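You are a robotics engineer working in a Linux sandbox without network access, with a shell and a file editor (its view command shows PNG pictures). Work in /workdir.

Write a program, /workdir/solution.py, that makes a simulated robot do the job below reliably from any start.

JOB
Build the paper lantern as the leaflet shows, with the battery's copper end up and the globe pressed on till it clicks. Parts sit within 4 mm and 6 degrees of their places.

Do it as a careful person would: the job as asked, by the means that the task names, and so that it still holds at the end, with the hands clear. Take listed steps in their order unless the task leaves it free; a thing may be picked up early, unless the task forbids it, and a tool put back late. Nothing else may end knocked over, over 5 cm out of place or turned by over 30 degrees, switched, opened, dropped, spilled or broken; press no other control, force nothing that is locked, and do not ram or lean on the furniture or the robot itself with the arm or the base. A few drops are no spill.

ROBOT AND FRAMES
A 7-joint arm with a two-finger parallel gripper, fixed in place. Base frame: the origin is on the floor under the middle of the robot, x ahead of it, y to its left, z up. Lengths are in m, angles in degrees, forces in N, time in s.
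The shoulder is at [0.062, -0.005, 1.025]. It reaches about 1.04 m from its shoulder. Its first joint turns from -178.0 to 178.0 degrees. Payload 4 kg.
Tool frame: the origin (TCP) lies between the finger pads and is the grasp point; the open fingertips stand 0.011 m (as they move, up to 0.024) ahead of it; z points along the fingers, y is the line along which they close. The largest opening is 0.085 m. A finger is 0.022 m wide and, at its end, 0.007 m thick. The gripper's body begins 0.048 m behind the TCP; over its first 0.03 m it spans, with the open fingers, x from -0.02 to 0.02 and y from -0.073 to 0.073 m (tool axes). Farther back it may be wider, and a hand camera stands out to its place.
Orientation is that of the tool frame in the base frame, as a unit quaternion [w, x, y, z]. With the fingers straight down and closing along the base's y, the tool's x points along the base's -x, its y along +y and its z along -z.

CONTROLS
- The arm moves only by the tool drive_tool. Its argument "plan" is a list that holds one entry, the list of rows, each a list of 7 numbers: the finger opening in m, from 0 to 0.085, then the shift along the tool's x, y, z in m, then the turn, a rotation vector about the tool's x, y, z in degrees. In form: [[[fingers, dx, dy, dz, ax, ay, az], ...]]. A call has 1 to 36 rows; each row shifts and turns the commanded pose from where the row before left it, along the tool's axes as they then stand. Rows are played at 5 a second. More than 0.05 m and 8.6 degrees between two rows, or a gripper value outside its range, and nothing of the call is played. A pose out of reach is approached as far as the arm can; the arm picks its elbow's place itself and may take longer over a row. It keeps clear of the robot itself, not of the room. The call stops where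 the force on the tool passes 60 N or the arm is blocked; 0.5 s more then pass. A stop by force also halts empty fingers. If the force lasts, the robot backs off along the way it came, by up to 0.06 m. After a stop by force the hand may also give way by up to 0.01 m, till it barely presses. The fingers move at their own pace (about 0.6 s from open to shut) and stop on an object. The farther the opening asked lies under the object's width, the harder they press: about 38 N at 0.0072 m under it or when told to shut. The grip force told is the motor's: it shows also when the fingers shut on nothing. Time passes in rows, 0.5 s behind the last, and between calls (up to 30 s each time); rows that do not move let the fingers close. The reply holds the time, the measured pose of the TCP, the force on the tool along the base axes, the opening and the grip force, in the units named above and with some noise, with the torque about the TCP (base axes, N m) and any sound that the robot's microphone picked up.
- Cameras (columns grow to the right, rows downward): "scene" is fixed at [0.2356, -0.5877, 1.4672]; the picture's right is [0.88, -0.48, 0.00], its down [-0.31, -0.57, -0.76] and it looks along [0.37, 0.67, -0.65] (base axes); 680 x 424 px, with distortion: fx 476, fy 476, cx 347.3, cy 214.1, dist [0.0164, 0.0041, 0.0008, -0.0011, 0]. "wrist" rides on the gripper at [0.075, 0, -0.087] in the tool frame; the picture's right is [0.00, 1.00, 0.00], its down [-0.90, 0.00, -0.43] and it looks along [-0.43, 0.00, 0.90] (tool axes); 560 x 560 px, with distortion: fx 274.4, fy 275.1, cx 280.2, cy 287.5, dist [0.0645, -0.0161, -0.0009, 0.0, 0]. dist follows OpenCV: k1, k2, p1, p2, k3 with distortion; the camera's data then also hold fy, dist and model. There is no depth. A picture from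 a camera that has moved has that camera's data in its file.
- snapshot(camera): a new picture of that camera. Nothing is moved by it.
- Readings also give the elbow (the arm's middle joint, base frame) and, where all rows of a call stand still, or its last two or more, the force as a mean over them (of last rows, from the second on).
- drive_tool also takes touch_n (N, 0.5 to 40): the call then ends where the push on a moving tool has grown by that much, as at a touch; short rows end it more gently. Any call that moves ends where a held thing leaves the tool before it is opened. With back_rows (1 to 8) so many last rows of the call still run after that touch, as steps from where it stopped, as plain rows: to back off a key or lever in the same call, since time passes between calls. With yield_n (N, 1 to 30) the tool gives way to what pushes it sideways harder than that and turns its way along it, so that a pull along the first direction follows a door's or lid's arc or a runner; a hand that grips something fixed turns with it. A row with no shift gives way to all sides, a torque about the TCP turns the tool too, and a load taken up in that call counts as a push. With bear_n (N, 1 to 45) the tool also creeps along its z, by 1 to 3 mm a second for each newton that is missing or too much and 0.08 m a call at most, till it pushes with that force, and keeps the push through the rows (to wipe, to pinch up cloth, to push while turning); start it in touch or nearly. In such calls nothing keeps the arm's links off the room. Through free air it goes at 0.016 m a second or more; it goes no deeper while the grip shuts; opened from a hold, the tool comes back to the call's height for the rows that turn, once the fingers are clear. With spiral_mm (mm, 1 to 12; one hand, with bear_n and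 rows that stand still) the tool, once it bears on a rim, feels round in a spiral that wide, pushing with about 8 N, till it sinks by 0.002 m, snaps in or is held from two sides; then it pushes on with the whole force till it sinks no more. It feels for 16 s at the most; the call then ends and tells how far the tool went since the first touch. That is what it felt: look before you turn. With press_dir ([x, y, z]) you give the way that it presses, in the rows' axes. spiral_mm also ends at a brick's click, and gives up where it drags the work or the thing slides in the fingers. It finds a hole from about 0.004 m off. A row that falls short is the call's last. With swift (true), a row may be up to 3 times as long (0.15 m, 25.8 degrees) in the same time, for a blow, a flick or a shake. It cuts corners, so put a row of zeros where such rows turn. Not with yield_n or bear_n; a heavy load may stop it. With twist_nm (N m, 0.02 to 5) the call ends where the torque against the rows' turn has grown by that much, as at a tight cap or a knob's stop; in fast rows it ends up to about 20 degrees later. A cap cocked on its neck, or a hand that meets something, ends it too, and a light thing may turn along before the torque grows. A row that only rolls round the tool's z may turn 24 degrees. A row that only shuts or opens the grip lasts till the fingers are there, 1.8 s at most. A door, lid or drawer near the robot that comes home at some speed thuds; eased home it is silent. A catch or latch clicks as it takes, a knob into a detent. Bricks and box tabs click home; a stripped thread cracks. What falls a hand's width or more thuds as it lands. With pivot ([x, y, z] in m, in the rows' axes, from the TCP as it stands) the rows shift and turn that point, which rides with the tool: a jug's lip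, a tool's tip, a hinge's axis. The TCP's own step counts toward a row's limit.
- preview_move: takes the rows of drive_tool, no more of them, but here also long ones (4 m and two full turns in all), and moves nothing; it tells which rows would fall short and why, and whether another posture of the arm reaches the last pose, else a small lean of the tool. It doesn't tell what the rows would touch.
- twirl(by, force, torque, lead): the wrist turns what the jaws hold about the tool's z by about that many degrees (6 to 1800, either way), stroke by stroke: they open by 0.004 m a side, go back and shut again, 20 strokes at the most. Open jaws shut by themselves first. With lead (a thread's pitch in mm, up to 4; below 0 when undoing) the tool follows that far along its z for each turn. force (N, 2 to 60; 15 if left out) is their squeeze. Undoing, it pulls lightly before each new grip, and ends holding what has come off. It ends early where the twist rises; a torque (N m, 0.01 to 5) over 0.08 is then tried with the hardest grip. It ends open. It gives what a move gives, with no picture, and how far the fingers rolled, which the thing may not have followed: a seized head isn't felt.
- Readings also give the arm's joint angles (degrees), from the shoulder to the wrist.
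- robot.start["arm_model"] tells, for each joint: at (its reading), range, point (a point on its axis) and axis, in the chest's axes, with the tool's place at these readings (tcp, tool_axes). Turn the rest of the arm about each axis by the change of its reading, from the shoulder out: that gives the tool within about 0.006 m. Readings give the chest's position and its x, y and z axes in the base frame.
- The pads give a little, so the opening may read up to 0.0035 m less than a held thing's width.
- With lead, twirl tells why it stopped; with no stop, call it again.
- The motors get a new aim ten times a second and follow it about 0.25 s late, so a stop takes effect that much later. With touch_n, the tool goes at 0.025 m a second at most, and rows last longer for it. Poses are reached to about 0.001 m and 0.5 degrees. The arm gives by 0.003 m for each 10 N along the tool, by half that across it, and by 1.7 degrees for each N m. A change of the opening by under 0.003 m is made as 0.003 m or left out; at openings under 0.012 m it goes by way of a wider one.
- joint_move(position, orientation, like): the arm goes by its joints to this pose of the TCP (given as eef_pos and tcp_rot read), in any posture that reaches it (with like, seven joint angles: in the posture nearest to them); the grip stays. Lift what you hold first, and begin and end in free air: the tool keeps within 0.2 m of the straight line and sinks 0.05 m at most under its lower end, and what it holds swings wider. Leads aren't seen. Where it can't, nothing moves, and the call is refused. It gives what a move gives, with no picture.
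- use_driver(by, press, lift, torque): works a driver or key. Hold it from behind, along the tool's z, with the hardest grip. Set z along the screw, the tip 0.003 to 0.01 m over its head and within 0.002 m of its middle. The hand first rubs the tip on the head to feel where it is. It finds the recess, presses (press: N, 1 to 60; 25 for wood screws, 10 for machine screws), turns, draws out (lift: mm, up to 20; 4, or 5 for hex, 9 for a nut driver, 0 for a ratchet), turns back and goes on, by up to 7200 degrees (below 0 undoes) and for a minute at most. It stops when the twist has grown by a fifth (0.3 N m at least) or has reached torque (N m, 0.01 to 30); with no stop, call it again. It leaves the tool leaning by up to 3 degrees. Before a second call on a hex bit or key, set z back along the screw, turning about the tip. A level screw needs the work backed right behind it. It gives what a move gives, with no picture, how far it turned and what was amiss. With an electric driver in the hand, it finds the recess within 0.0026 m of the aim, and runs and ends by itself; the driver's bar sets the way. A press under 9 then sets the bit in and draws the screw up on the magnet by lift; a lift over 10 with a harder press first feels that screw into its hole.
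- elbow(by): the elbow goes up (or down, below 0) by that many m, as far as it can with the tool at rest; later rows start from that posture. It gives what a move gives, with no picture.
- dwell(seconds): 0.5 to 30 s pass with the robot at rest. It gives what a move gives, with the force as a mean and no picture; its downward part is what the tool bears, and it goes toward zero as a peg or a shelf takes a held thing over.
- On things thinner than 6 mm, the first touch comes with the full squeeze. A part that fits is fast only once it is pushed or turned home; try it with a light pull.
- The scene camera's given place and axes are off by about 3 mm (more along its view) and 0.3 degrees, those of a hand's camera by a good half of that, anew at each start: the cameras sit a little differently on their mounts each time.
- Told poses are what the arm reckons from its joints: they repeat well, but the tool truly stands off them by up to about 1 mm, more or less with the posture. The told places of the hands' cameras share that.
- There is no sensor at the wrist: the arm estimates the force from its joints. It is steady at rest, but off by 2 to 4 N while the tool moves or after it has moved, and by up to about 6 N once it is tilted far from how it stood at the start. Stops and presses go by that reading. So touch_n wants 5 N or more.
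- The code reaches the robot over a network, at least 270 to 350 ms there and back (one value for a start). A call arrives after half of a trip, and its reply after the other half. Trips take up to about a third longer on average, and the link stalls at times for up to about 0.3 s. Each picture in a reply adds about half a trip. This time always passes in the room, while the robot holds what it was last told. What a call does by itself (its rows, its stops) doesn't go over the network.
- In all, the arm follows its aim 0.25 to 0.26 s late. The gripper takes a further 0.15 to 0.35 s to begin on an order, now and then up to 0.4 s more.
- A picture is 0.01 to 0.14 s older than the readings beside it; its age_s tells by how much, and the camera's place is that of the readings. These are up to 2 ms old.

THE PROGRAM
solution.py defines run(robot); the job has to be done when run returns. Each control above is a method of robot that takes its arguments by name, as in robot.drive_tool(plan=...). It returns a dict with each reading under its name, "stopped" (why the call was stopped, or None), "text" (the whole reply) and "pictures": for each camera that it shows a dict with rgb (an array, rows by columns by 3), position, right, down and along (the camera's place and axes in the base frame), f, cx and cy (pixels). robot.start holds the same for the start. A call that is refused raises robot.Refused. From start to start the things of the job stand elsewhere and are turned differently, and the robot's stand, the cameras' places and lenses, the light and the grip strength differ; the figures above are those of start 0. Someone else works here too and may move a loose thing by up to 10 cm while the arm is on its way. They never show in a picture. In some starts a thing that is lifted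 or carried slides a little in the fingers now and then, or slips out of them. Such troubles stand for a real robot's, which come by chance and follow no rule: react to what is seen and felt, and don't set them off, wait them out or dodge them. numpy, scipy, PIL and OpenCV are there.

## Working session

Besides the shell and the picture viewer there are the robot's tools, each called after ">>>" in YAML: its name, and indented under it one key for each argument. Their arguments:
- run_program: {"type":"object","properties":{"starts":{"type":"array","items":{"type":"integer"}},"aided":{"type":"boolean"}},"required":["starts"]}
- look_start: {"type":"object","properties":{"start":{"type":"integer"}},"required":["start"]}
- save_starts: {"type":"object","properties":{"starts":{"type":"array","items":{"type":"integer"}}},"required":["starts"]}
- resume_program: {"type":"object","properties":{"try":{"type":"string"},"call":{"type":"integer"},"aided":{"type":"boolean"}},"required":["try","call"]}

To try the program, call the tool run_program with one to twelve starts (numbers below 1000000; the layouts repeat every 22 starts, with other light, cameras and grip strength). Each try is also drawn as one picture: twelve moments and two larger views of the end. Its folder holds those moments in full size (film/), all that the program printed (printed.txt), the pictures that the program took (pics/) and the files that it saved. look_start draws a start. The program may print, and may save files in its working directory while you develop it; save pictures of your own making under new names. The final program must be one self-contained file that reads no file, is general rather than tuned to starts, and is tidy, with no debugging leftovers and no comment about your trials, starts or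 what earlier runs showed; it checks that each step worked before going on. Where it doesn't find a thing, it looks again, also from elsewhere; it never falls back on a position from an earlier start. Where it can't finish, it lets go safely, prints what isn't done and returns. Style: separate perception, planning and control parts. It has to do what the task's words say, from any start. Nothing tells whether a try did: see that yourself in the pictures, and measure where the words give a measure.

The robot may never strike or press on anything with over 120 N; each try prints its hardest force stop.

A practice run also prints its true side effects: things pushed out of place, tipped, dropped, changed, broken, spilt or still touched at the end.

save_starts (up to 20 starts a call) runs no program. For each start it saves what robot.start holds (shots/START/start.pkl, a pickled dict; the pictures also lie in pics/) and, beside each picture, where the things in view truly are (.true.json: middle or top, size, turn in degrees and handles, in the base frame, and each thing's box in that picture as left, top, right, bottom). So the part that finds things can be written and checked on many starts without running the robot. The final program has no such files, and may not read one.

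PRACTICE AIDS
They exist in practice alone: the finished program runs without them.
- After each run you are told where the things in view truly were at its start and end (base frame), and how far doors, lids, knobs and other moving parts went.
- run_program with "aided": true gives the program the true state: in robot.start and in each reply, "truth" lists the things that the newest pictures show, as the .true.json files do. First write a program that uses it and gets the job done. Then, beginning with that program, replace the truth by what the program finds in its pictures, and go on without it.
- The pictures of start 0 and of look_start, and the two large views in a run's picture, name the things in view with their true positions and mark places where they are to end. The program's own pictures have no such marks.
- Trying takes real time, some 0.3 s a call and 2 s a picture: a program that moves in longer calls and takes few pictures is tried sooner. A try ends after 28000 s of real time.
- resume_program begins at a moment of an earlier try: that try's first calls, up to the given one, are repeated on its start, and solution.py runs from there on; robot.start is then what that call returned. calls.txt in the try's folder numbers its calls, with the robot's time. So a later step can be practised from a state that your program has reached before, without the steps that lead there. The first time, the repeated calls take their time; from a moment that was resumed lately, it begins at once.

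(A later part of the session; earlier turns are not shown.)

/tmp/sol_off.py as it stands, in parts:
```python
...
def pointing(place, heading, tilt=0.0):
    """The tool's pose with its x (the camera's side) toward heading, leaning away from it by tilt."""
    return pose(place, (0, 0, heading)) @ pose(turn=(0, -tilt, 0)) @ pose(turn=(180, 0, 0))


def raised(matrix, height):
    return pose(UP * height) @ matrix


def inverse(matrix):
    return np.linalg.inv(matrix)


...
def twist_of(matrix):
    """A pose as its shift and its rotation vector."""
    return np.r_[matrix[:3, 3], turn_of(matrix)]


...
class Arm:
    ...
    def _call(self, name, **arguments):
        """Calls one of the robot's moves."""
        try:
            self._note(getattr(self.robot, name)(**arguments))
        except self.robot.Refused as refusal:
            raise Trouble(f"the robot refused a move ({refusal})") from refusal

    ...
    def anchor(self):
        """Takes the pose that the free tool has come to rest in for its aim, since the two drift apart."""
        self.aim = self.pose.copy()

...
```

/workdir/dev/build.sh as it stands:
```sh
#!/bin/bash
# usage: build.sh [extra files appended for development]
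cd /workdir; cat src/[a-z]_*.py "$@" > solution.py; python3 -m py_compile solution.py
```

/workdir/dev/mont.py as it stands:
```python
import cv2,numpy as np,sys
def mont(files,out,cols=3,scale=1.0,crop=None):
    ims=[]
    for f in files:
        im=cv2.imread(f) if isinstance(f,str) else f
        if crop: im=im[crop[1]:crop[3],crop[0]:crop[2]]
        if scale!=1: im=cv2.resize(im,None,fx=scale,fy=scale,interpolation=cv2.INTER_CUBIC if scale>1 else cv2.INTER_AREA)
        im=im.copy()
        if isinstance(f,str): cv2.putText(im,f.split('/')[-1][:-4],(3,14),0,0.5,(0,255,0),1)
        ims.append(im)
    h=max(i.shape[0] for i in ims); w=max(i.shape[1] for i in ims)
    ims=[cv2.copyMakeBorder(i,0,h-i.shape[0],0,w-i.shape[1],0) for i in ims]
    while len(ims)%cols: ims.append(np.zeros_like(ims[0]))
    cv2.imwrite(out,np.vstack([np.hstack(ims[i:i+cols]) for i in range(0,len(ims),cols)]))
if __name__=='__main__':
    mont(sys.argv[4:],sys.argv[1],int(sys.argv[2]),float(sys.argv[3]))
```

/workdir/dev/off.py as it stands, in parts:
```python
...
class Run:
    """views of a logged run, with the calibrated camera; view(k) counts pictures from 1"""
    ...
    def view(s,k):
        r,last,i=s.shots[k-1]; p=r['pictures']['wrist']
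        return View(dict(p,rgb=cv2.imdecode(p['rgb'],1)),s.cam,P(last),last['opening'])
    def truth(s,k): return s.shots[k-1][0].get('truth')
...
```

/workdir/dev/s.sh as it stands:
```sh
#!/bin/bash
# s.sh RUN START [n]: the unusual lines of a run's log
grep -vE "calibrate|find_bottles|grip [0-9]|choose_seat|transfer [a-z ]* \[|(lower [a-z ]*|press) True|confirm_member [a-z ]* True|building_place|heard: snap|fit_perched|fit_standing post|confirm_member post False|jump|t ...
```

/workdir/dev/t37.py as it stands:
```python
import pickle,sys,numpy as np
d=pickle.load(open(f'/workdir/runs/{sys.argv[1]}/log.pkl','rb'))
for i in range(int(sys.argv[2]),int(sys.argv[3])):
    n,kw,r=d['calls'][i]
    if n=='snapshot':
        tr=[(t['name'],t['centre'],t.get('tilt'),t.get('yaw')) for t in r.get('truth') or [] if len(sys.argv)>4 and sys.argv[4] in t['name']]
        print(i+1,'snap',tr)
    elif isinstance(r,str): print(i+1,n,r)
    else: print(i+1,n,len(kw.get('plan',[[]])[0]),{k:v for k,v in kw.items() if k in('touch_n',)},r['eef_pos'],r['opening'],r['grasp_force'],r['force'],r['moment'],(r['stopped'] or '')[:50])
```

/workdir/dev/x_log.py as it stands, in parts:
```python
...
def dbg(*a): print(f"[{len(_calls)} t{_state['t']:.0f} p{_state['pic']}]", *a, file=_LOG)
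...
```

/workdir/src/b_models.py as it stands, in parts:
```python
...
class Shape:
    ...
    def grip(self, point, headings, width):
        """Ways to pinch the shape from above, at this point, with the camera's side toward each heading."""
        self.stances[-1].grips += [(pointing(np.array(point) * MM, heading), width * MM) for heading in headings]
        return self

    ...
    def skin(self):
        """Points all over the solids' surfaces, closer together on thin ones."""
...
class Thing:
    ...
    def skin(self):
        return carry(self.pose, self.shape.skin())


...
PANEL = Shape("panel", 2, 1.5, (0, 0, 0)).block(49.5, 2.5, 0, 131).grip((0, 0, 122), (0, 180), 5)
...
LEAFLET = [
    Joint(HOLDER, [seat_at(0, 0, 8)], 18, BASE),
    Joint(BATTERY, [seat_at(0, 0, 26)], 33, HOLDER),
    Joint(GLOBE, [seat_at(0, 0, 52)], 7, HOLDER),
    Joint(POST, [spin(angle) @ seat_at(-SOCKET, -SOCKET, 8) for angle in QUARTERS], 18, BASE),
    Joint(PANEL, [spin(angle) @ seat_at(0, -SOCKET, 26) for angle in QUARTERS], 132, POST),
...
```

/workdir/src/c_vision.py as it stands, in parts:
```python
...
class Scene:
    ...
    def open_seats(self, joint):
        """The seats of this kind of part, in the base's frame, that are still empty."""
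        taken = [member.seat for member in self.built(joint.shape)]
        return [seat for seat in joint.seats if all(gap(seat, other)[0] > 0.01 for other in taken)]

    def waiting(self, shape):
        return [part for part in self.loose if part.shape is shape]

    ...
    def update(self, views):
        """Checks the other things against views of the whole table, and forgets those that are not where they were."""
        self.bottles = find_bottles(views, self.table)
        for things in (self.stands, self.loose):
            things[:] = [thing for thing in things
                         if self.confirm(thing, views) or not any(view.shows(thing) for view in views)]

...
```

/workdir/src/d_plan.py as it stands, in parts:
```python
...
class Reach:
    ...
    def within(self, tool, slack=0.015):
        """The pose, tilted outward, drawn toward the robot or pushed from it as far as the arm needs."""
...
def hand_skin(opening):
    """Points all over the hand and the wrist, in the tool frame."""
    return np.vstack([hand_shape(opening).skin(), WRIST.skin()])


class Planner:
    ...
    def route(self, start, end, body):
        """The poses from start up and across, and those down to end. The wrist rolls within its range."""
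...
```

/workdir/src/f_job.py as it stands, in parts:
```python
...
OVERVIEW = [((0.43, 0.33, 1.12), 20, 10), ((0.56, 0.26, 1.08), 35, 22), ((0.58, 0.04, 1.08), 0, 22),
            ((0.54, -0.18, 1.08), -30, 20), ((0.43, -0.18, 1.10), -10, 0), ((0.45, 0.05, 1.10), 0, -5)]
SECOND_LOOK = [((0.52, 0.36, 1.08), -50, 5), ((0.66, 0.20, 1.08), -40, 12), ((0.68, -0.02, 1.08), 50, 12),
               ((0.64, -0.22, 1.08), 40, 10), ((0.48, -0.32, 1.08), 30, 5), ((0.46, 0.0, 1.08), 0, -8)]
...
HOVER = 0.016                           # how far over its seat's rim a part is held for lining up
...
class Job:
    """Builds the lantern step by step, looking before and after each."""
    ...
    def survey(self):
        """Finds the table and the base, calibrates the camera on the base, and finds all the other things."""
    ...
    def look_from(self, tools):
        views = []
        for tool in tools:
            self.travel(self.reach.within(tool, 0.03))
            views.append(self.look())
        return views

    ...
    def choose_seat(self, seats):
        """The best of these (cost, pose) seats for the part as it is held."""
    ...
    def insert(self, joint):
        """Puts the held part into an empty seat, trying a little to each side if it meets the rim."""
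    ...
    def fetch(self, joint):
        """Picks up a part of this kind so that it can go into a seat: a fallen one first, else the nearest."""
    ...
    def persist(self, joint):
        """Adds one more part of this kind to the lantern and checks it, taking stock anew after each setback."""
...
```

>>> run_program:
  starts: [86,87,88,89,90,91]
  aided: true

```text
start 86: the program ran to its end; ended at 944 s after 427 calls; force stops 0; side effects: none; picture: runs/033_start86/film.png
truly, at the start (base frame, m): lantern base middle [0.805, -0.025, 0.753], turned -18.0 degrees; lamp holder middle [0.611, -0.042, 0.765], turned -73.0 degrees; battery middle [0.634, 0.043, 0.765], turned -44.0 degrees; grooved post middle [0.566, 0.284, 0.821], turned 90.0 degrees; paper panel middle [0.683, 0.254, 0.811], turned 7.0 degrees; grooved post middle [0.565, 0.24, 0.821], turned 180.0 degrees; paper panel middle [0.687, 0.216, 0.811], turned 7.0 degrees; grooved post middle [0.565, 0.196, 0.821], turned 90.0 degrees; paper panel middle [0.693, 0.166, 0.811], turned 7.0 degrees; grooved post middle [0.565, 0.152, 0.821], turned 180.0 degrees; paper panel middle [0.698, 0.122, 0.811], turned 7.0 degrees; top frame middle [0.842, -0.277, 0.75], turned -4.0 degrees; lantern lid middle [0.606, -0.253, 0.755], turned 133.0 degrees; lamp globe middle [0.577, -0.125, 0.763], turned -84.0 degrees; post stand middle [0.565, 0.218, 0.754], turned -90.0 degrees
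truly, at the end (base frame, m): lantern base middle [0.62, -0.025, 0.753], turned -19.0 degrees; grooved post middle [0.586, 0.045, 0.823], turned -109.0 degrees; paper panel middle [0.603, -0.077, 0.831], turned -19.0 degrees; grooved post middle [0.551, -0.06, 0.823], turned -20.0 degrees; paper panel middle [0.569, -0.007, 0.832], turned 71.0 degrees; grooved post middle [0.655, -0.095, 0.823], turned 71.0 degrees; top frame middle [0.621, -0.025, 0.899], turned -19.0 degrees; lantern lid middle [0.621, -0.025, 0.917], turned 161.0 degrees; post stand middle [0.565, 0.218, 0.754], turned -90.0 degrees; panel stand middle [0.69, 0.192, 0.753], turned -84.0 degrees
The lantern is built.

start 87: the program ran to its end; ended at 947 s after 399 calls; force stops 0; side effects: none; picture: runs/033_start87/film.png
truly, at the start (base frame, m): lantern base middle [0.753, 0.184, 0.753], turned -84.0 degrees; lamp holder middle [0.514, 0.232, 0.765], turned 18.0 degrees; battery middle [0.72, 0.323, 0.765], turned -178.0 degrees; grooved post middle [0.518, 0.461, 0.821], turned 86.0 degrees; paper panel middle [0.628, 0.474, 0.811], turned -1.0 degrees; grooved post middle [0.515, 0.417, 0.821], turned 176.0 degrees; paper panel middle [0.627, 0.437, 0.811], turned -1.0 degrees; grooved post middle [0.511, 0.373, 0.821], turned 86.0 degrees; paper panel middle [0.627, 0.386, 0.811], turned -1.0 degrees; grooved post middle [0.508, 0.33, 0.821], turned 176.0 degrees; paper panel middle [0.626, 0.342, 0.811], turned -1.0 degrees; top frame middle [0.744, -0.022, 0.75], turned -101.0 degrees; lantern lid middle [0.552, -0.1, 0.755], turned 55.0 degrees; lamp globe middle [0.582, 0.132, 0.763], turned -16.0 degrees; pink conditioner bottle middle [0.53,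 -0.245, 0.798], turned -96.0 degrees; blue shampoo bottle middle [0.615, -0.29, 0.798], turned -85.0 degrees
truly, at the end (base frame, m): lantern base middle [0.595, 0.186, 0.753], turned -84.0 degrees; grooved post middle [0.535, 0.235, 0.823], turned -84.0 degrees; paper panel middle [0.54, 0.181, 0.831], turned 96.0 degrees; grooved post middle [0.644, 0.246, 0.823], turned -174.0 degrees; paper panel middle [0.589, 0.241, 0.831], turned 6.0 degrees; grooved post middle [0.546, 0.125, 0.823], turned 5.0 degrees; paper panel middle [0.601, 0.131, 0.831], turned 6.0 degrees; top frame middle [0.594, 0.186, 0.899], turned -174.0 degrees; lantern lid middle [0.594, 0.185, 0.917], turned -84.0 degrees; pink conditioner bottle middle [0.53, -0.245, 0.798], turned -96.0 degrees
The lantern is built.

start 88: the program ran to its end; ended at 1164 s after 515 calls; force stops 0; side effects: none; picture: runs/033_start88/film.png
truly, at the start (base frame, m): lantern base middle [0.677, 0.039, 0.753], turned -171.0 degrees; lamp holder middle [0.749, 0.217, 0.765], turned 1.0 degrees; battery middle [0.636, -0.119, 0.765], turned -127.0 degrees; grooved post middle [0.519, 0.292, 0.821], turned 89.0 degrees; paper panel middle [0.644, 0.323, 0.811], turned -8.0 degrees; grooved post middle [0.518, 0.248, 0.821], turned 179.0 degrees; paper panel middle [0.639, 0.286, 0.811], turned -8.0 degrees; grooved post middle [0.517, 0.204, 0.821], turned 89.0 degrees; paper panel middle [0.632, 0.236, 0.811], turned -8.0 degrees; grooved post middle [0.516, 0.16, 0.821], turned 179.0 degrees; paper panel middle [0.626, 0.192, 0.811], turned -8.0 degrees; top frame middle [0.702, -0.24, 0.75], turned -81.0 degrees; lantern lid middle [0.539, -0.174, 0.755], turned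 4.0 degrees; lamp globe middle [0.503, 0.052, 0.763], turned -146.0 degrees; pink conditioner bottle middle [0.53, -0.395, 0.798], turned -96.0 degrees; green body soap bottle middle [0.525, -0.49, 0.798], turned -82.0 degrees
truly, at the end (base frame, m): lantern base middle [0.62, 0.03, 0.753], turned -171.0 degrees; lamp holder middle [0.621, 0.029, 0.773], turned 9.0 degrees; grooved post middle [0.557, 0.075, 0.823], turned -80.0 degrees; paper panel middle [0.566, 0.02, 0.831], turned -80.0 degrees; grooved post middle [0.575, -0.034, 0.823], turned 9.0 degrees; paper panel middle [0.674, 0.04, 0.832], turned -81.0 degrees; grooved post middle [0.683, -0.016, 0.823], turned 99.0 degrees; paper panel middle [0.63, -0.025, 0.831], turned 10.0 degrees; grooved post middle [0.666, 0.093, 0.823], turned -171.0 degrees; paper panel middle [0.631, 0.094, 0.83], turned 56.0 degrees; top frame middle [0.702, -0.24, 0.75], turned -81.0 degrees; lantern lid middle [0.539, -0.174, 0.755], turned 4.0 degrees; lamp globe middle [0.621, 0.029, 0.824], turned -110.0 degrees; post stand middle [0.518, 0.226, 0.754], turned -91.0 degrees; panel stand middle [0.636, 0.26, 0.753], turned -98.0 degrees
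Not finished: the panel is not to be found. Still to go in: panel, top frame, lid.

start 89: the program ran to its end; ended at 925 s after 409 calls; force stops 0; side effects: none; picture: runs/033_start89/film.png
truly, at the start (base frame, m): lantern base middle [0.681, 0.0, 0.753], turned -90.0 degrees; lamp holder middle [0.554, -0.195, 0.765], turned -16.0 degrees; battery middle [0.526, 0.021, 0.765], turned -16.0 degrees; grooved post middle [0.457, 0.256, 0.821], turned 98.0 degrees; paper panel middle [0.665, 0.278, 0.811], turned -3.0 degrees; grooved post middle [0.463, 0.213, 0.821], turned -172.0 degrees; paper panel middle [0.663, 0.241, 0.811], turned -3.0 degrees; grooved post middle [0.469, 0.169, 0.821], turned 98.0 degrees; paper panel middle [0.661, 0.19, 0.811], turned -3.0 degrees; grooved post middle [0.475, 0.125, 0.821], turned -172.0 degrees; paper panel middle [0.659, 0.146, 0.811], turned -3.0 degrees; top frame middle [0.712, -0.301, 0.75], turned 7.0 degrees; lantern lid middle [0.479, -0.322, 0.755], turned -173.0 degrees; lamp globe middle [0.49, -0.066, 0.763], turned -38.0 degrees; post stand middle [0.466, 0.191, 0.754], turned -82.0 degrees; panel stand middle [0.662, 0.215, 0.753], turned -93.0 degrees
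truly, at the end (base frame, m): lantern base middle [0.622, -0.002, 0.753], turned -91.0 degrees; grooved post middle [0.677, -0.057, 0.823], turned 89.0 degrees; paper panel middle [0.568, -0.001, 0.831], turned 89.0 degrees; grooved post middle [0.568, 0.054, 0.823], turned -91.0 degrees; paper panel middle [0.622, -0.056, 0.831], turned -1.0 degrees; grooved post middle [0.567, -0.056, 0.823], turned -1.0 degrees; top frame middle [0.623, -0.002, 0.899], turned 89.0 degrees; lantern lid middle [0.623, -0.002, 0.917], turned 179.0 degrees; post stand middle [0.466, 0.191, 0.754], turned -82.0 degrees; panel stand middle [0.662, 0.215, 0.753], turned -93.0 degrees
The lantern is built.

start 90: the program ran to its end; ended at 948 s after 412 calls; force stops 0; side effects: none; picture: runs/033_start90/film.png
truly, at the start (base frame, m): lantern base middle [0.685, -0.054, 0.753], turned -143.0 degrees; lamp holder middle [0.528, -0.192, 0.765], turned 167.0 degrees; battery middle [0.505, -0.078, 0.765], turned 59.0 degrees; grooved post middle [0.454, 0.261, 0.821], turned 92.0 degrees; paper panel middle [0.582, 0.261, 0.811], turned 10.0 degrees; grooved post middle [0.456, 0.217, 0.821], turned -178.0 degrees; paper panel middle [0.589, 0.224, 0.811], turned 10.0 degrees; grooved post middle [0.458, 0.173, 0.821], turned 92.0 degrees; paper panel middle [0.597, 0.174, 0.811], turned 10.0 degrees; grooved post middle [0.46, 0.129, 0.821], turned -178.0 degrees; paper panel middle [0.604, 0.131, 0.811], turned 10.0 degrees; top frame middle [0.72, -0.298, 0.75], turned -117.0 degrees; lantern lid middle [0.5, -0.312, 0.755], turned 21.0 degrees; lamp globe middle [0.485, 0.037, 0.763], turned 166.0 degrees; post stand middle [0.457, 0.195, 0.754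], turned -88.0 degrees; panel stand middle [0.593, 0.199, 0.753], turned -80.0 degrees
truly, at the end (base frame, m): lantern base middle [0.619, -0.053, 0.753], turned -143.0 degrees; grooved post middle [0.63, 0.024, 0.823], turned -143.0 degrees; paper panel middle [0.575, -0.086, 0.831], turned -53.0 degrees; grooved post middle [0.542, -0.042, 0.823], turned -54.0 degrees; paper panel middle [0.587, -0.009, 0.831], turned 37.0 degrees; grooved post middle [0.608, -0.13, 0.823], turned 36.0 degrees; paper panel middle [0.652, -0.097, 0.831], turned 37.0 degrees; grooved post middle [0.696, -0.064, 0.823], turned 127.0 degrees; top frame middle [0.619, -0.052, 0.899], turned 126.0 degrees; lantern lid middle [0.62, -0.052, 0.917], turned 36.0 degrees; post stand middle [0.456, 0.195, 0.754], turned -88.0 degrees; panel stand middle [0.593, 0.199, 0.753], turned -80.0 degrees
The lantern is built.

start 91: the program ran to its end; ended at 919 s after 400 calls; force stops 0; side effects: none; picture: runs/033_start91/film.png
truly, at the start (base frame, m): lantern base middle [0.741, 0.011, 0.753], turned 165.0 degrees; lamp holder middle [0.56, 0.107, 0.765], turned 136.0 degrees; battery middle [0.592, -0.115, 0.765], turned -160.0 degrees; grooved post middle [0.597, 0.321, 0.821], turned 99.0 degrees; paper panel middle [0.734, 0.328, 0.811], turned -3.0 degrees; grooved post middle [0.604, 0.277, 0.821], turned -171.0 degrees; paper panel middle [0.732, 0.29, 0.811], turned -3.0 degrees; grooved post middle [0.611, 0.234, 0.821], turned 99.0 degrees; paper panel middle [0.73, 0.24, 0.811], turned -3.0 degrees; grooved post middle [0.618, 0.19, 0.821], turned -171.0 degrees; paper panel middle [0.727, 0.196, 0.811], turned -3.0 degrees; top frame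 middle [0.712, -0.265, 0.75], turned -15.0 degrees; lantern lid middle [0.539, -0.257, 0.755], turned 173.0 degrees; lamp globe middle [0.578, 0.026, 0.763], turned 55.0 degrees; pink conditioner bottle middle [0.53, -0.395, 0.798], turned -96.0 degrees; green body soap bottle middle [0.525, -0.49, 0.798], turned -82.0 degrees
truly, at the end (base frame, m): lantern base middle [0.625, 0.013, 0.753], turned 165.0 degrees; grooved post middle [0.558, -0.027, 0.823], turned -15.0 degrees; paper panel middle [0.572, 0.028, 0.831], turned 75.0 degrees; grooved post middle [0.586, 0.08, 0.823], turned -105.0 degrees; grooved post middle [0.692, 0.052, 0.823], turned 165.0 degrees; paper panel middle [0.639, 0.066, 0.831], turned -15.0 degrees; top frame middle [0.626, 0.013, 0.899], turned -105.0 degrees; lantern lid middle [0.626, 0.013, 0.917], turned 165.0 degrees; post stand middle [0.608, 0.255, 0.754], turned -81.0 degrees
The lantern is built.
```

```bash
cd /workdir; python3 dev/chk.py 033; for s in 86 87 89 90 91; do echo "== $s"; dev/s.sh 033 $s 10 130; done; echo == 88; dev/s.sh 033 88 60 150
```

```text
033_start86 13 parts; worst xy,z,tilt,yaw: [(1.4, 'holder'), (1.0, 'holder'), (0.0, 'holder'), (1.9, 'post')]
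033_start87 13 parts; worst xy,z,tilt,yaw: [(1.4, 'lid'), (1.0, 'holder'), (0.0, 'holder'), (1.2, 'post')]
033_start88 11 parts; worst xy,z,tilt,yaw: [(21.9, 'panel'), (1.0, 'holder'), (13.0, 'panel'), (43.0, 'panel')]
033_start89 13 parts; worst xy,z,tilt,yaw: [(1.4, 'holder'), (1.0, 'holder'), (0.0, 'holder'), (1.0, 'post')]
033_start90 13 parts; worst xy,z,tilt,yaw: [(1.4, 'lid'), (1.0, 'holder'), (0.0, 'holder'), (1.0, 'frame')]
033_start91 13 parts; worst xy,z,tilt,yaw: [(1.3, 'post'), (1.0, 'holder'), (0.0, 'holder'), (1.0, 'panel')]
== 86
[42 t124 p16] lower holder False at 2.7 -0.2 -15.8 -0.3 -0.1 0.2 F [-0.6 -1.1  3. ] 
[112 t277 p38] fit_resting globe 0.50 moved 0.1 0.1 0.0 -0.0 -0.0 -0.0 
[117 t290 p40] fit_held globe 0.71 by 0.4 0.1 0.6 -1.1 -1.2 -0.0 SLID 
[150 t362 p49] fit_resting globe -0.01 moved -0.0 0.0 0.0 -0.0 -0.0 -0.0 
[150 t362 p49] TROUBLE the globe is no longer where it was
[163 t388 p55] fit_resting globe 0.03 moved -0.0 0.0 0.0 -0.0 -0.0 0.0 
[163 t388 p55] search globe 0.55 [0.752, -0.142, 0.771] lean 0 
[181 t433 p61]    stop: stopped in row 2: it sank and bears again, or is held from two sides; the commanded pose is now the  z 0.8
[238 t542 p75] fit_held post 0.73 by -0.1 -0.5 2.1 -0.1 0.1 0.1 SLID 
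[291 t651 p89] fit_held post 0.67 by -0.1 -0.5 2.2 -0.1 0.2 0.0 SLID 
== 87
[27 t100 p12] fit_resting holder 0.02 moved 0.1 0.0 0.0 0.0 -0.0 0.0 
[27 t100 p12] TROUBLE the holder is no longer where it was
[42 t130 p18] fit_resting holder 0.01 moved 0.0 0.0 0.0 -0.0 0.0 0.0 
[42 t130 p18] search holder 0.63 [0.585, 0.23, 0.765] lean 0 
[295 t701 p87] fit_standing panel 0.75 moved 0.8 1.0 0.0 0.3 -0.0 -0.1 
[334 t793 p95] fit_standing panel 0.74 moved -0.4 0.9 0.1 2.2 0.0 0.0 
== 89
[128 t316 p43] fit_held globe 0.69 by -0.1 -0.6 -0.1 4.3 -0.2 -0.0 SLID 
[135 t337 p45]    stop: stopped in row 2: it sank and bears again, or is held from two sides; the commanded pose is now the  z 0.8
[150 t366 p46]    stop: stopped in row 5: the held thing left the tool; the commanded pose is now the measured one z 0.8872 stoppe
[219 t512 p66] fit_held post 0.68 by -1.1 0.6 3.0 0.0 0.2 0.0 SLID 
[266 t605 p78]    stop: stopped in row 7: the held thing left the tool; the commanded pose is now the measured one z 0.9119 stoppe
[266 t605 p78] TROUBLE the panel is not in the fingers
== 90
[164 t405 p52]    stop: stopped in row 2: it sank and bears again, or is held from two sides; the commanded pose is now the  z 0.8
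== 91
[172 t412 p53]    stop: stopped in row 5: the held thing left the tool; the commanded pose is now the measured one z 0.8865 stoppe
[363 t831 p102] fit_held top frame 0.75 by 0.2 0.0 -2.0 -0.1 -0.6 0.1 SLID 
== 88
[190 t438 p58] fit_held post 0.76 by 0.1 0.5 5.3 0.1 0.2 -0.1 SLID 
[242 t541 p72]    stop: stopped in row 6: the held thing left the tool; the commanded pose is now the measured one z 0.9211 stopped in row 6: the held
[242 t541 p72] TROUBLE the post is not in the fingers
[290 t645 p87]    stop: stopped in row 13: the held thing left the tool; the commanded pose is now the measured one z 1.0546 heard: thud stopped in ro
[290 t645 p87] TROUBLE the panel is not in the fingers
[303 t669 p93] fit_standing panel 0.16 moved -0.2 -0.5 0.0 -1.5 -0.0 -0.1 
[315 t699 p99] fit_standing panel 0.16 moved 0.3 -0.7 0.0 -4.6 0.0 0.0 
[315 t699 p99] confirm_member panel False 0.08 0.0 0.0 0.0 0.0 0.0 0.0 
[315 t699 p99] judge panel NOT HOME False 
[315 t699 p99] confirm_member panel False 0.30 -0.0 0.0 0.0 0.0 0.0 0.0 
[315 t699 p99] judge panel NOT HOME False 
[315 t699 p99] confirm_member panel False 0.03 0.0 0.0 0.0 0.0 0.0 0.0 
[315 t699 p99] judge panel NOT HOME False 
[315 t699 p99] confirm_member panel False 0.07 -0.0 0.0 0.0 0.0 0.0 0.0 
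[315 t699 p99] judge panel NOT HOME False 
[325 t722 p102] fit_held panel 0.88 by 0.2 0.5 3.0 0.0 -0.0 -0.1 SLID 
[346 t771 p106] lower panel False at -1.2 -0.2 -131.9 0.1 -0.6 -0.2 F [ 0.6 -1.5  6. ] 
[350 t780 p107] lower panel False at -0.9 -0.2 -130.6 0.3 -0.7 0.1 F [-0.3 -0.4  5. ] 
[354 t788 p108] lower panel False at 0.8 0.2 -131.3 0.3 0.2 0.2 F [-1.2  1.2  3.7] 
[385 t858 p114] TROUBLE the panel is not to be found
[398 t884 p120] fit_standing panel 0.18 moved 0.2 -0.9 0.1 -4.3 0.0 0.6 
[398 t884 p120] fit_standing panel 0.22 moved 0.2 1.0 0.1 5.0 0.0 -0.1 
[398 t884 p120] fit_standing panel 0.12 moved 0.2 -0.3 -0.0 -0.7 0.0 -0.1 
[398 t884 p120] fit_standing panel 0.13 moved 0.0 -0.9 0.0 -5.9 0.0 0.1 
[410 t916 p126] fit_standing panel 0.04 moved -0.1 -0.8 0.0 -4.8 0.0 0.1 
[410 t916 p126] fit_standing panel 0.12 moved 0.1 0.7 -0.0 5.0 0.0 -0.3 
[410 t916 p126] fit_standing panel 0.17 moved 0.3 0.5 -0.0 2.0 0.0 -0.3 
[410 t916 p126] fit_standing panel 0.17 moved 0.1 -0.4 0.0 -3.5 0.0 0.0 
[410 t916 p126] confirm_member panel False 0.01 0.0 0.0 0.0 0.0 0.0 0.0 
[410 t916 p126] judge panel NOT HOME False 
[410 t916 p126] TROUBLE the panel is not to be found
[425 t948 p132] fit_standing panel 0.18 moved 0.2 -0.9 0.1 -4.0 0.0 0.6 
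[425 t948 p132] fit_standing panel 0.21 moved 0.2 1.0 0.1 4.9 0.0 -0.1 
[425 t948 p132] fit_standing panel 0.14 moved 0.0 -0.3 0.0 -0.8 0.0 -0.0 
[425 t948 p132] fit_standing panel 0.10 moved -0.1 0.4 0.0 0.6 -0.0 0.4 
[437 t978 p138] fit_standing panel 0.03 moved -0.3 -0.8 0.0 -4.6 -0.0 -0.1 
[437 t978 p138] fit_standing panel 0.16 moved -0.1 -0.1 0.0 6.9 0.0 -0.3 
[437 t978 p138] fit_standing panel 0.17 moved -0.2 0.4 -0.0 2.0 -0.0 -0.3 
[437 t978 p138] fit_standing panel 0.17 moved -0.1 -0.6 0.0 -3.6 -0.0 0.0 
[437 t978 p138] confirm_member panel False 0.02 0.0 0.0 0.0 0.0 0.0 0.0 
[437 t978 p138] judge panel NOT HOME False 
[437 t978 p138] TROUBLE the panel is not to be found
[450 t1005 p144] fit_standing panel 0.18 moved 0.1 -0.9 0.1 -4.0 0.0 0.4 
[450 t1005 p144] fit_standing panel 0.21 moved 0.4 1.2 0.1 5.0 0.0 -0.0 
[450 t1005 p144] fit_standing panel 0.15 moved 0.1 -0.2 0.0 -0.8 0.0 -0.0 
[450 t1005 p144] fit_standing panel 0.12 moved 0.1 0.3 0.0 0.7 0.0 0.3 
[462 t1038 p150] fit_standing panel 0.02 moved -0.2 -0.0 -0.0 -2.2 -0.0 -0.2 
[462 t1038 p150] fit_standing panel 0.13 moved -0.2 0.7 -0.0 4.9 0.0 -0.3 
[462 t1038 p150] fit_standing panel 0.18 moved 0.1 0.4 -0.0 2.0 0.0 -0.3 
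[462 t1038 p150] fit_standing panel 0.15 moved 0.0 -0.4 0.0 -3.5 0.0 0.1 
[462 t1038 p150] confirm_member panel False 0.00 0.0 0.0 0.0 0.0 0.0 0.0 
[462 t1038 p150] judge panel NOT HOME False 
[462 t1038 p150] TROUBLE the panel is not to be found
[477 t1067 p156] fit_standing panel 0.18 moved 0.1 -1.0 0.1 -4.2 0.0 0.6 
[477 t1067 p156] fit_standing panel 0.18 moved 0.3 1.1 0.1 4.8 0.0 -0.0 
[477 t1067 p156] fit_standing panel 0.15 moved 0.1 -0.2 0.0 -0.9 0.0 0.1 
[477 t1067 p156] fit_standing panel 0.12 moved 0.1 0.2 0.0 0.4 0.0 0.2 
[489 t1101 p162] fit_standing panel 0.03 moved -0.4 -0.9 0.1 -4.8 -0.0 0.0 
[489 t1101 p162] fit_standing panel 0.11 moved 0.0 0.7 0.0 5.0 0.0 -0.2 
[489 t1101 p162] fit_standing panel 0.16 moved 0.0 0.5 -0.0 1.9 0.0 -0.2 
```

```bash
cd /workdir && python3 dev/t37.py 033_start88 284 293 | cut -c1-220; python3 - <<'E'
import sys; sys.path.insert(0,'/workdir/dev')
from off import *
R=Run('033_start88')
for k in (87,88,89,90,95,99,103,106,108,114,118):
    print(k,[(t['centre'],t['tilt'],t['yaw']) for t in R.truth(k) if t['name']=='paper panel' and t['centre'][1]<0.15])
ims=[cv2.resize(R.view(k).image.astype(np.uint8)[...,::-1],(420,420),interpolation=cv2.INTER_AREA) for k in (89,90,93,95,96,117)]
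cv2.imwrite('/tmp/m.jpg',np.vstack([np.hstack(ims[:3]),np.hstack(ims[3:])]))
E
```

```text
285 drive_tool 10 {'touch_n': 9} [0.6264, 0.1887, 0.8799] 0.0191 0.0 [0.2, -0.7, 1.3] [0.11, -0.06, 0.28] 
286 snap []
287 drive_tool 3 {} [0.6258, 0.1879, 0.8814] 0.0191 0.0 [0.8, -0.6, 0.1] [0.13, 0.05, 0.17] 
288 drive_tool 1 {} [0.6258, 0.1882, 0.8814] 0.005 37.0 [0.8, 0.1, 0.2] [0.22, 0.06, 0.18] 
289 drive_tool 7 {} [0.6254, 0.188, 0.9111] 0.005 37.0 [-0.2, -0.3, 0.8] [0.03, -0.16, -0.07] 
290 drive_tool 19 {} [0.6279, 0.0527, 1.0546] 0.0 31.2 [-1.3, -0.7, 0.2] [0.16, -0.13, 0.08] stopped in row 13: the held thing left the tool; t
291 drive_tool 1 {} [0.6279, 0.0524, 1.0546] 0.0851 0.1 [-1.6, -0.5, -0.7] [0.06, -0.31, 0.1] 
292 drive_tool 15 {} [0.4305, 0.3279, 1.1209] 0.0851 0.1 [1.5, 0.3, -2.0] [0.04, 0.15, 0.12] 
293 snap []
87 []
88 [([0.633, 0.093, 0.83], 15, 55.0)]
89 [([0.633, 0.093, 0.83], 15, 55.0)]
90 [([0.633, 0.093, 0.83], 15, 55.0)]
95 [([0.633, 0.093, 0.83], 15, 55.0)]
99 [([0.633, 0.093, 0.83], 15, 55.0)]
103 [([0.629, -0.025, 0.831], 0, 10.0), ([0.633, 0.093, 0.83], 15, 55.0)]
106 [([0.675, 0.037, 0.98], 0, -81.0), ([0.629, -0.025, 0.831], 0, 10.0), ([0.633, 0.093, 0.83], 15, 55.0)]
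108 [([0.675, 0.039, 0.979], 0, -81.0), ([0.629, -0.025, 0.831], 0, 10.0), ([0.632, 0.093, 0.83], 14, 55.0)]
114 [([0.566, 0.02, 0.831], 0, -80.0), ([0.674, 0.04, 0.832], 0, -81.0), ([0.63, -0.025, 0.831], 0, 10.0), ([0.631, 0.094, 0.83], 13, 56.0)]
118 [([0.566, 0.02, 0.831], 0, -80.0), ([0.674, 0.04, 0.832], 0, -81.0), ([0.63, -0.025, 0.831], 0, 10.0), ([0.631, 0.094, 0.83], 13, 56.0)]
```

View /tmp/m.jpg

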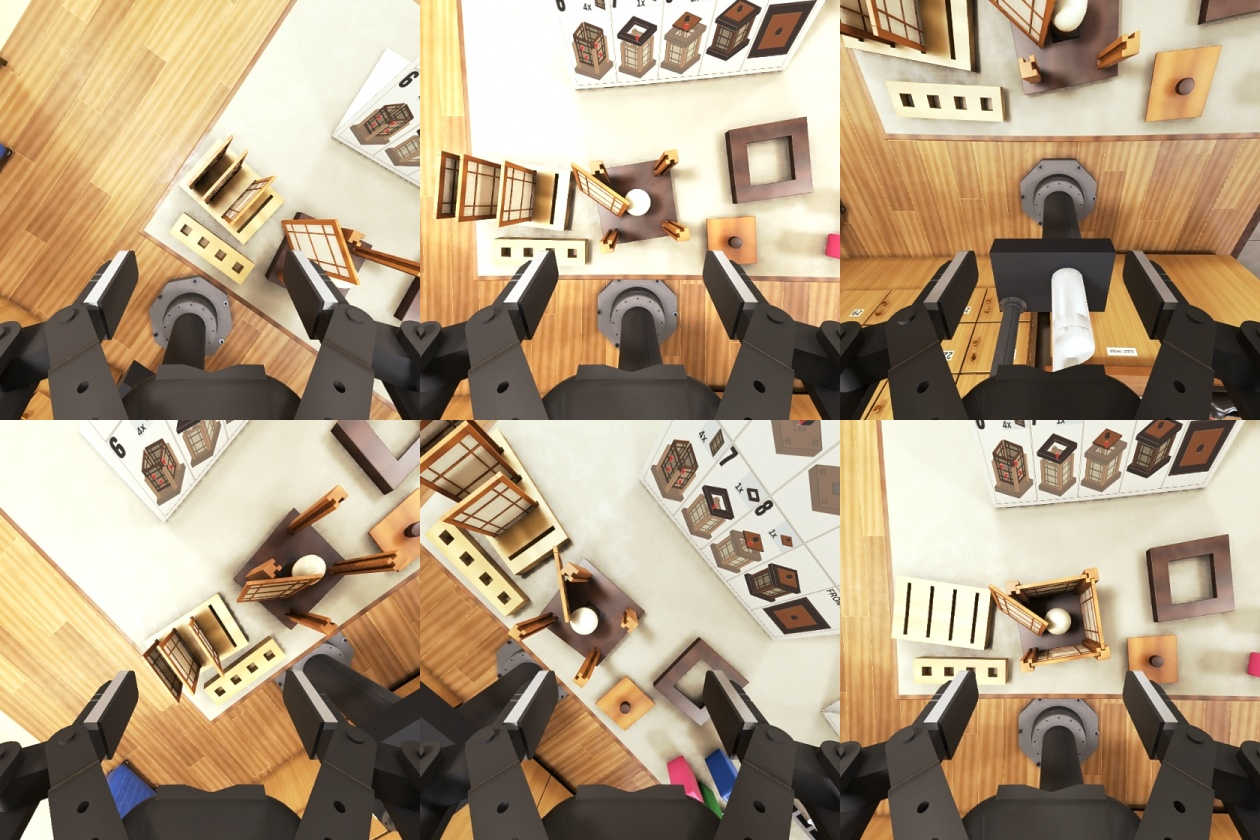

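```bash
cd /workdir && cat > dev/x_pdrop.py <<'E'


def _build(self):
    self.survey()
    for joint in LEAFLET[:4]:
        while self.scene.open_seats(joint): self.persist(joint)
    rng = np.random.default_rng(int(self.arm.robot.start['pictures']['wrist']['rgb'].sum()))
    joint = LEAFLET[4]
    for _ in range(int(rng.integers(2))): self.persist(joint)
    while self.scene.waiting(PANEL):
        try:
            self.fetch(joint)
            seat = self.choose_seat(self.open_seats(joint)); arm = self.arm
            body = np.vstack([hand_skin(0.005), self.held.skin()])
            a, b = self.planner.route(arm.aim, self.reach.within(raised(seat @ inverse(self.held.pose), joint.depth + HOVER)), body)
            path = a + b; i = int(rng.integers(2, len(path))); part = [arm.aim] + path[:i + 4]
            rows = [[0.0 if k < i else 0.013, *map(float, twist_of(inverse(p) @ q))] for k, (p, q) in enumerate(zip(part, part[1:]))][:36]
            arm._call('drive_tool', plan=[rows]); arm.anchor(); self.held = None; arm.grip(0.085)
            n = len(_calls); p = _state['pic']
            views = self.look_from(pointing(*s) for s in OVERVIEW + SECOND_LOOK)
            tr = {}
            for c in _calls[n:]:
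                if c[0] == 'snapshot':
                    for t in c[2].get('truth') or []:
                        if t['name'] == 'paper panel': tr[tuple(np.round(t['centre'], 2))] = (t['centre'], t['tilt'], t['yaw'])
            dbg('DROP row', i, 'of', len(path), 'pics', p + 1, [t for t in tr.values() if t[1] > 7 or abs(t[0][2] - 0.811) > 0.003])
            self.scene.update(views[:6])
        except Trouble: break
Job.build = _build
E
dev/build.sh dev/x_log.py dev/x_pdrop.py
```

```text
(no output)
```

>>> run_program:
  starts: [66,68,70,73,77,79]
  aided: true

```text
start 66: the program ran to its end; ended at 862 s after 390 calls; force stops 0; side effects: andon panel0 on the floor; andon panel3 on the floor; picture: runs/034_start66/film.png
truly, at the start (base frame, m): lantern base middle [0.677, 0.039, 0.753], turned -171.0 degrees; lamp holder middle [0.749, 0.217, 0.765], turned 1.0 degrees; battery middle [0.636, -0.119, 0.765], turned -127.0 degrees; grooved post middle [0.519, 0.292, 0.821], turned 89.0 degrees; paper panel middle [0.644, 0.323, 0.811], turned -8.0 degrees; grooved post middle [0.518, 0.248, 0.821], turned 179.0 degrees; paper panel middle [0.639, 0.286, 0.811], turned -8.0 degrees; grooved post middle [0.517, 0.204, 0.821], turned 89.0 degrees; paper panel middle [0.632, 0.236, 0.811], turned -8.0 degrees; grooved post middle [0.516, 0.16, 0.821], turned 179.0 degrees; paper panel middle [0.626, 0.192, 0.811], turned -8.0 degrees; top frame middle [0.702, -0.24, 0.75], turned -81.0 degrees; lantern lid middle [0.539, -0.174, 0.755], turned 4.0 degrees; lamp globe middle [0.503, 0.052, 0.763], turned -146.0 degrees; post stand middle [0.518, 0.226, 0.754], turned -91.0 degrees; panel stand middle [0.636, 0.261, 0.753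], turned -98.0 degrees
truly, at the end (base frame, m): lantern base middle [0.65, -0.045, 0.753], turned 158.0 degrees; lamp holder middle [0.65, -0.045, 0.773], turned -22.0 degrees; grooved post middle [0.62, 0.027, 0.823], turned -112.0 degrees; paper panel middle [0.472, 0.437, 0.002], turned 40.0 degrees; grooved post middle [0.578, -0.075, 0.823], turned -22.0 degrees; paper panel middle [0.612, 0.167, 0.792], turned 138.0 degrees; grooved post middle [0.68, -0.117, 0.823], turned 68.0 degrees; paper panel middle [0.589, 0.156, 0.79], turned 63.0 degrees; grooved post middle [0.722, -0.015, 0.823], turned 158.0 degrees; paper panel middle [0.218, 0.667, 0.002], turned -108.0 degrees; top frame middle [0.702, -0.24, 0.75], turned -81.0 degrees; lantern lid middle [0.539, -0.174, 0.755], turned 4.0 degrees; lamp globe middle [0.65, -0.045, 0.824], turned -169.0 degrees; post stand middle [0.516, 0.227, 0.754], turned -92.0 degrees; panel stand middle [0.639, 0.157, 0.768], turned -45.0 degrees
The lantern is built.

start 68: the program ran to its end; ended at 977 s after 446 calls; force stops 0; side effects: none; picture: runs/034_start68/film.png
truly, at the start (base frame, m): lantern base middle [0.685, -0.054, 0.753], turned -143.0 degrees; lamp holder middle [0.528, -0.192, 0.765], turned 167.0 degrees; battery middle [0.505, -0.078, 0.765], turned 59.0 degrees; grooved post middle [0.454, 0.261, 0.821], turned 92.0 degrees; paper panel middle [0.582, 0.261, 0.811], turned 10.0 degrees; grooved post middle [0.456, 0.217, 0.821], turned -178.0 degrees; paper panel middle [0.589, 0.224, 0.811], turned 10.0 degrees; grooved post middle [0.458, 0.173, 0.821], turned 92.0 degrees; paper panel middle [0.597, 0.174, 0.811], turned 10.0 degrees; grooved post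 middle [0.46, 0.129, 0.821], turned -178.0 degrees; paper panel middle [0.604, 0.131, 0.811], turned 10.0 degrees; top frame middle [0.72, -0.298, 0.75], turned -117.0 degrees; lantern lid middle [0.5, -0.312, 0.755], turned 21.0 degrees; lamp globe middle [0.485, 0.037, 0.763], turned 166.0 degrees; pink conditioner bottle middle [0.48, -0.445, 0.798], turned -96.0 degrees
truly, at the end (base frame, m): lantern base middle [0.62, -0.054, 0.753], turned -144.0 degrees; lamp holder middle [0.62, -0.053, 0.773], turned 126.0 degrees; grooved post middle [0.697, -0.065, 0.823], turned 126.0 degrees; paper panel middle [0.78, 0.141, 0.749], turned 11.0 degrees; grooved post middle [0.608, -0.13, 0.823], turned 36.0 degrees; paper panel middle [0.792, 0.029, 0.747], turned -6.0 degrees; grooved post middle [0.543, -0.042, 0.823], turned -54.0 degrees; paper panel middle [0.598, 0.171, 0.811], turned 10.0 degrees; grooved post middle [0.631, 0.023, 0.823], turned -144.0 degrees; paper panel middle [0.767, 0.039, 0.742], turned -102.0 degrees; top frame middle [0.72, -0.298, 0.75], turned -117.0 degrees; lantern lid middle [0.5, -0.312, 0.755], turned 21.0 degrees; lamp globe middle [0.62, -0.053, 0.824], turned -137.0 degrees; post stand middle [0.457, 0.195, 0.754], turned -88.0 degrees; panel stand middle [0.593, 0.198, 0.753], turned -80.0 degrees
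The lantern is built.

start 70: the program ran to its end; ended at 835 s after 367 calls; force stops 0; side effects: none; picture: runs/034_start70/film.png
truly, at the start (base frame, m): lantern base middle [0.601, 0.1, 0.753], turned -92.0 degrees; lamp holder middle [0.428, 0.179, 0.765], turned -102.0 degrees; battery middle [0.484, 0.115, 0.765], turned 145.0 degrees; grooved post middle [0.415, 0.378, 0.821], turned 82.0 degrees; paper panel middle [0.542, 0.381, 0.811], turned -3.0 degrees; grooved post middle [0.409, 0.334, 0.821], turned 172.0 degrees; paper panel middle [0.54, 0.343, 0.811], turned -3.0 degrees; grooved post middle [0.403, 0.29, 0.821], turned 82.0 degrees; paper panel middle [0.537, 0.293, 0.811], turned -3.0 degrees; grooved post middle [0.397, 0.247, 0.821], turned 172.0 degrees; paper panel middle [0.534, 0.249, 0.811], turned -3.0 degrees; top frame middle [0.595, -0.081, 0.75], turned 92.0 degrees; lantern lid middle [0.431, -0.136, 0.755], turned 99.0 degrees; lamp globe middle [0.408, 0.023, 0.763], turned 153.0 degrees; post stand middle [0.406, 0.312, 0.754], turned -98.0 degrees; panel stand middle [0.538, 0.318, 0.753], turned -93.0 degrees
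truly, at the end (base frame, m): lantern base middle [0.601, 0.1, 0.753], turned -92.0 degrees; lamp holder middle [0.601, 0.1, 0.773], turned -92.0 degrees; grooved post middle [0.548, 0.155, 0.823], turned -92.0 degrees; paper panel middle [0.534, 0.206, 0.816], turned -1.0 degrees; paper panel middle [0.538, 0.335, 0.811], turned -3.0 degrees; grooved post middle [0.654, 0.043, 0.823], turned 88.0 degrees; paper panel middle [0.381, -0.243, 0.75], turned 31.0 degrees; grooved post middle [0.544, 0.047, 0.823], turned -3.0 degrees; paper panel middle [0.657, 0.098, 0.831], turned -92.0 degrees; top frame middle [0.595, -0.081, 0.75], turned 92.0 degrees; lantern lid middle [0.429, -0.136, 0.755], turned 101.0 degrees; lamp globe middle [0.601, 0.1, 0.824], turned 34.0 degrees; post stand middle [0.406, 0.312, 0.754], turned -97.0 degrees; panel stand middle [0.538, 0.318, 0.753], turned -93.0 degrees
The lantern is built.

start 73: the program ran to its end; ended at 894 s after 392 calls; force stops 0; side effects: none; picture: runs/034_start73/film.png
truly, at the start (base frame, m): lantern base middle [0.734, -0.009, 0.753], turned -74.0 degrees; lamp holder middle [0.552, 0.075, 0.765], turned -14.0 degrees; battery middle [0.517, -0.012, 0.765], turned -145.0 degrees; grooved post middle [0.595, 0.322, 0.821], turned 78.0 degrees; paper panel middle [0.743, 0.269, 0.811], turned 10.0 degrees; grooved post middle [0.586, 0.279, 0.821], turned 168.0 degrees; paper panel middle [0.75, 0.232, 0.811], turned 10.0 degrees; grooved post middle [0.576, 0.236, 0.821], turned 78.0 degrees; paper panel middle [0.759, 0.182, 0.811], turned 10.0 degrees; grooved post middle [0.567, 0.193, 0.821], turned 168.0 degrees; paper panel middle [0.766, 0.139, 0.811], turned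 10.0 degrees; top frame middle [0.752, -0.214, 0.75], turned -89.0 degrees; lantern lid middle [0.559, -0.186, 0.755], turned -10.0 degrees; lamp globe middle [0.594, -0.054, 0.763], turned 22.0 degrees
truly, at the end (base frame, m): lantern base middle [0.627, -0.01, 0.753], turned -74.0 degrees; lamp holder middle [0.627, -0.01, 0.773], turned 106.0 degrees; grooved post middle [0.695, -0.048, 0.823], turned 106.0 degrees; paper panel middle [0.756, 0.085, 0.76], turned -69.0 degrees; grooved post middle [0.59, -0.078, 0.823], turned 16.0 degrees; paper panel middle [0.76, 0.224, 0.82], turned 11.0 degrees; grooved post middle [0.559, 0.028, 0.823], turned -74.0 degrees; paper panel middle [0.68, 0.005, 0.831], turned -74.0 degrees; grooved post middle [0.664, 0.058, 0.823], turned -164.0 degrees; paper panel middle [0.726, -0.088, 0.81], turned 106.0 degrees; top frame middle [0.752, -0.214, 0.75], turned -89.0 degrees; lantern lid middle [0.559, -0.186, 0.755], turned -10.0 degrees; lamp globe middle [0.627, -0.01, 0.824], turned 31.0 degrees; post stand middle [0.582, 0.257, 0.754], turned -102.0 degrees
The lantern is built.

start 77: the program ran to its end; ended at 861 s after 393 calls; force stops 0; side effects: none; picture: runs/034_start77/film.png
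truly, at the start (base frame, m): lantern base middle [0.693, 0.089, 0.753], turned -16.0 degrees; lamp holder middle [0.554, 0.017, 0.765], turned -124.0 degrees; battery middle [0.83, 0.104, 0.765], turned -173.0 degrees; grooved post middle [0.474, 0.327, 0.821], turned 95.0 degrees; paper panel middle [0.592, 0.376, 0.811], turned 1.0 degrees; grooved post middle [0.478, 0.283, 0.821], turned -175.0 degrees; paper panel middle [0.593, 0.339, 0.811], turned 1.0 degrees; grooved post middle [0.481, 0.239, 0.821], turned 95.0 degrees; paper panel middle [0.594, 0.288, 0.811], turned 1.0 degrees; grooved post middle [0.485, 0.196, 0.821], turned -175.0 degrees; paper panel middle [0.595, 0.244, 0.811], turned 1.0 degrees; top frame middle [0.686, -0.21, 0.75], turned 154.0 degrees; lantern lid middle [0.495, -0.1, 0.755], turned 2.0 degrees; lamp globe middle [0.537, 0.121, 0.763], turned 71.0 degrees; post stand middle [0.479, 0.261, 0.754], turned -85.0 degrees; panel stand middle [0.594, 0.314, 0.753], turned -89.0 degrees
truly, at the end (base frame, m): lantern base middle [0.617, 0.089, 0.753], turned -16.0 degrees; lamp holder middle [0.617, 0.09, 0.773], turned 164.0 degrees; grooved post middle [0.577, 0.158, 0.823], turned -106.0 degrees; paper panel middle [0.594, 0.36, 0.821], turned 1.0 degrees; grooved post middle [0.688, 0.126, 0.823], turned 164.0 degrees; paper panel middle [0.644, 0.125, 0.932], turned -8.0 degrees; grooved post middle [0.549, 0.052, 0.823], turned -16.0 degrees; paper panel middle [0.745, 0.277, 0.79], turned -92.0 degrees; grooved post middle [0.655, 0.021, 0.823], turned 74.0 degrees; paper panel middle [0.591, 0.234, 0.768], turned 85.0 degrees; top frame middle [0.686, -0.21, 0.75], turned 154.0 degrees; lantern lid middle [0.495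, -0.1, 0.755], turned 2.0 degrees; lamp globe middle [0.617, 0.09, 0.824], turned 17.0 degrees; post stand middle [0.479, 0.261, 0.754], turned -85.0 degrees
The lantern is built.

start 79: the program ran to its end; ended at 876 s after 382 calls; force stops 0; side effects: none; picture: runs/034_start79/film.png
truly, at the start (base frame, m): lantern base middle [0.748, 0.088, 0.753], turned 102.0 degrees; lamp holder middle [0.513, 0.035, 0.765], turned 80.0 degrees; battery middle [0.549, -0.229, 0.765], turned -122.0 degrees; grooved post middle [0.543, 0.373, 0.821], turned 87.0 degrees; paper panel middle [0.7, 0.374, 0.811], turned -7.0 degrees; grooved post middle [0.541, 0.329, 0.821], turned 177.0 degrees; paper panel middle [0.695, 0.336, 0.811], turned -7.0 degrees; grooved post middle [0.539, 0.285, 0.821], turned 87.0 degrees; paper panel middle [0.688, 0.286, 0.811], turned -7.0 degrees; grooved post middle [0.537, 0.241, 0.821], turned 177.0 degrees; paper panel middle [0.683, 0.243, 0.811], turned -7.0 degrees; top frame middle [0.793, -0.18, 0.75], turned 26.0 degrees; lantern lid middle [0.526, -0.127, 0.755], turned -92.0 degrees; lamp globe middle [0.604, 0.135, 0.763], turned 18.0 degrees; pink conditioner bottle middle [0.53, -0.345, 0.798], turned -96.0 degrees; blue shampoo bottle middle [0.615, -0.39, 0.798], turned -85.0 degrees
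truly, at the end (base frame, m): lantern base middle [0.621, 0.087, 0.753], turned 102.0 degrees; lamp holder middle [0.621, 0.087, 0.773], turned 12.0 degrees; grooved post middle [0.686, 0.044, 0.823], turned 102.0 degrees; paper panel middle [0.701, 0.383, 0.811], turned -7.0 degrees; grooved post middle [0.664, 0.152, 0.823], turned -168.0 degrees; paper panel middle [0.687, 0.356, 0.823], turned -7.0 degrees; grooved post middle [0.556, 0.129, 0.823], turned -78.0 degrees; paper panel middle [0.673, 0.233, 0.768], turned -2.0 degrees; grooved post middle [0.579, 0.021, 0.823], turned 11.0 degrees; paper panel middle [0.675, 0.097, 0.831], turned -78.0 degrees; top frame middle [0.793, -0.18, 0.75], turned 26.0 degrees; lantern lid middle [0.526, -0.127, 0.755], turned -92.0 degrees; lamp globe middle [0.621, 0.087, 0.824], turned 150.0 degrees; post stand middle [0.54, 0.307, 0.754], turned -93.0 degrees
The lantern is built.
```

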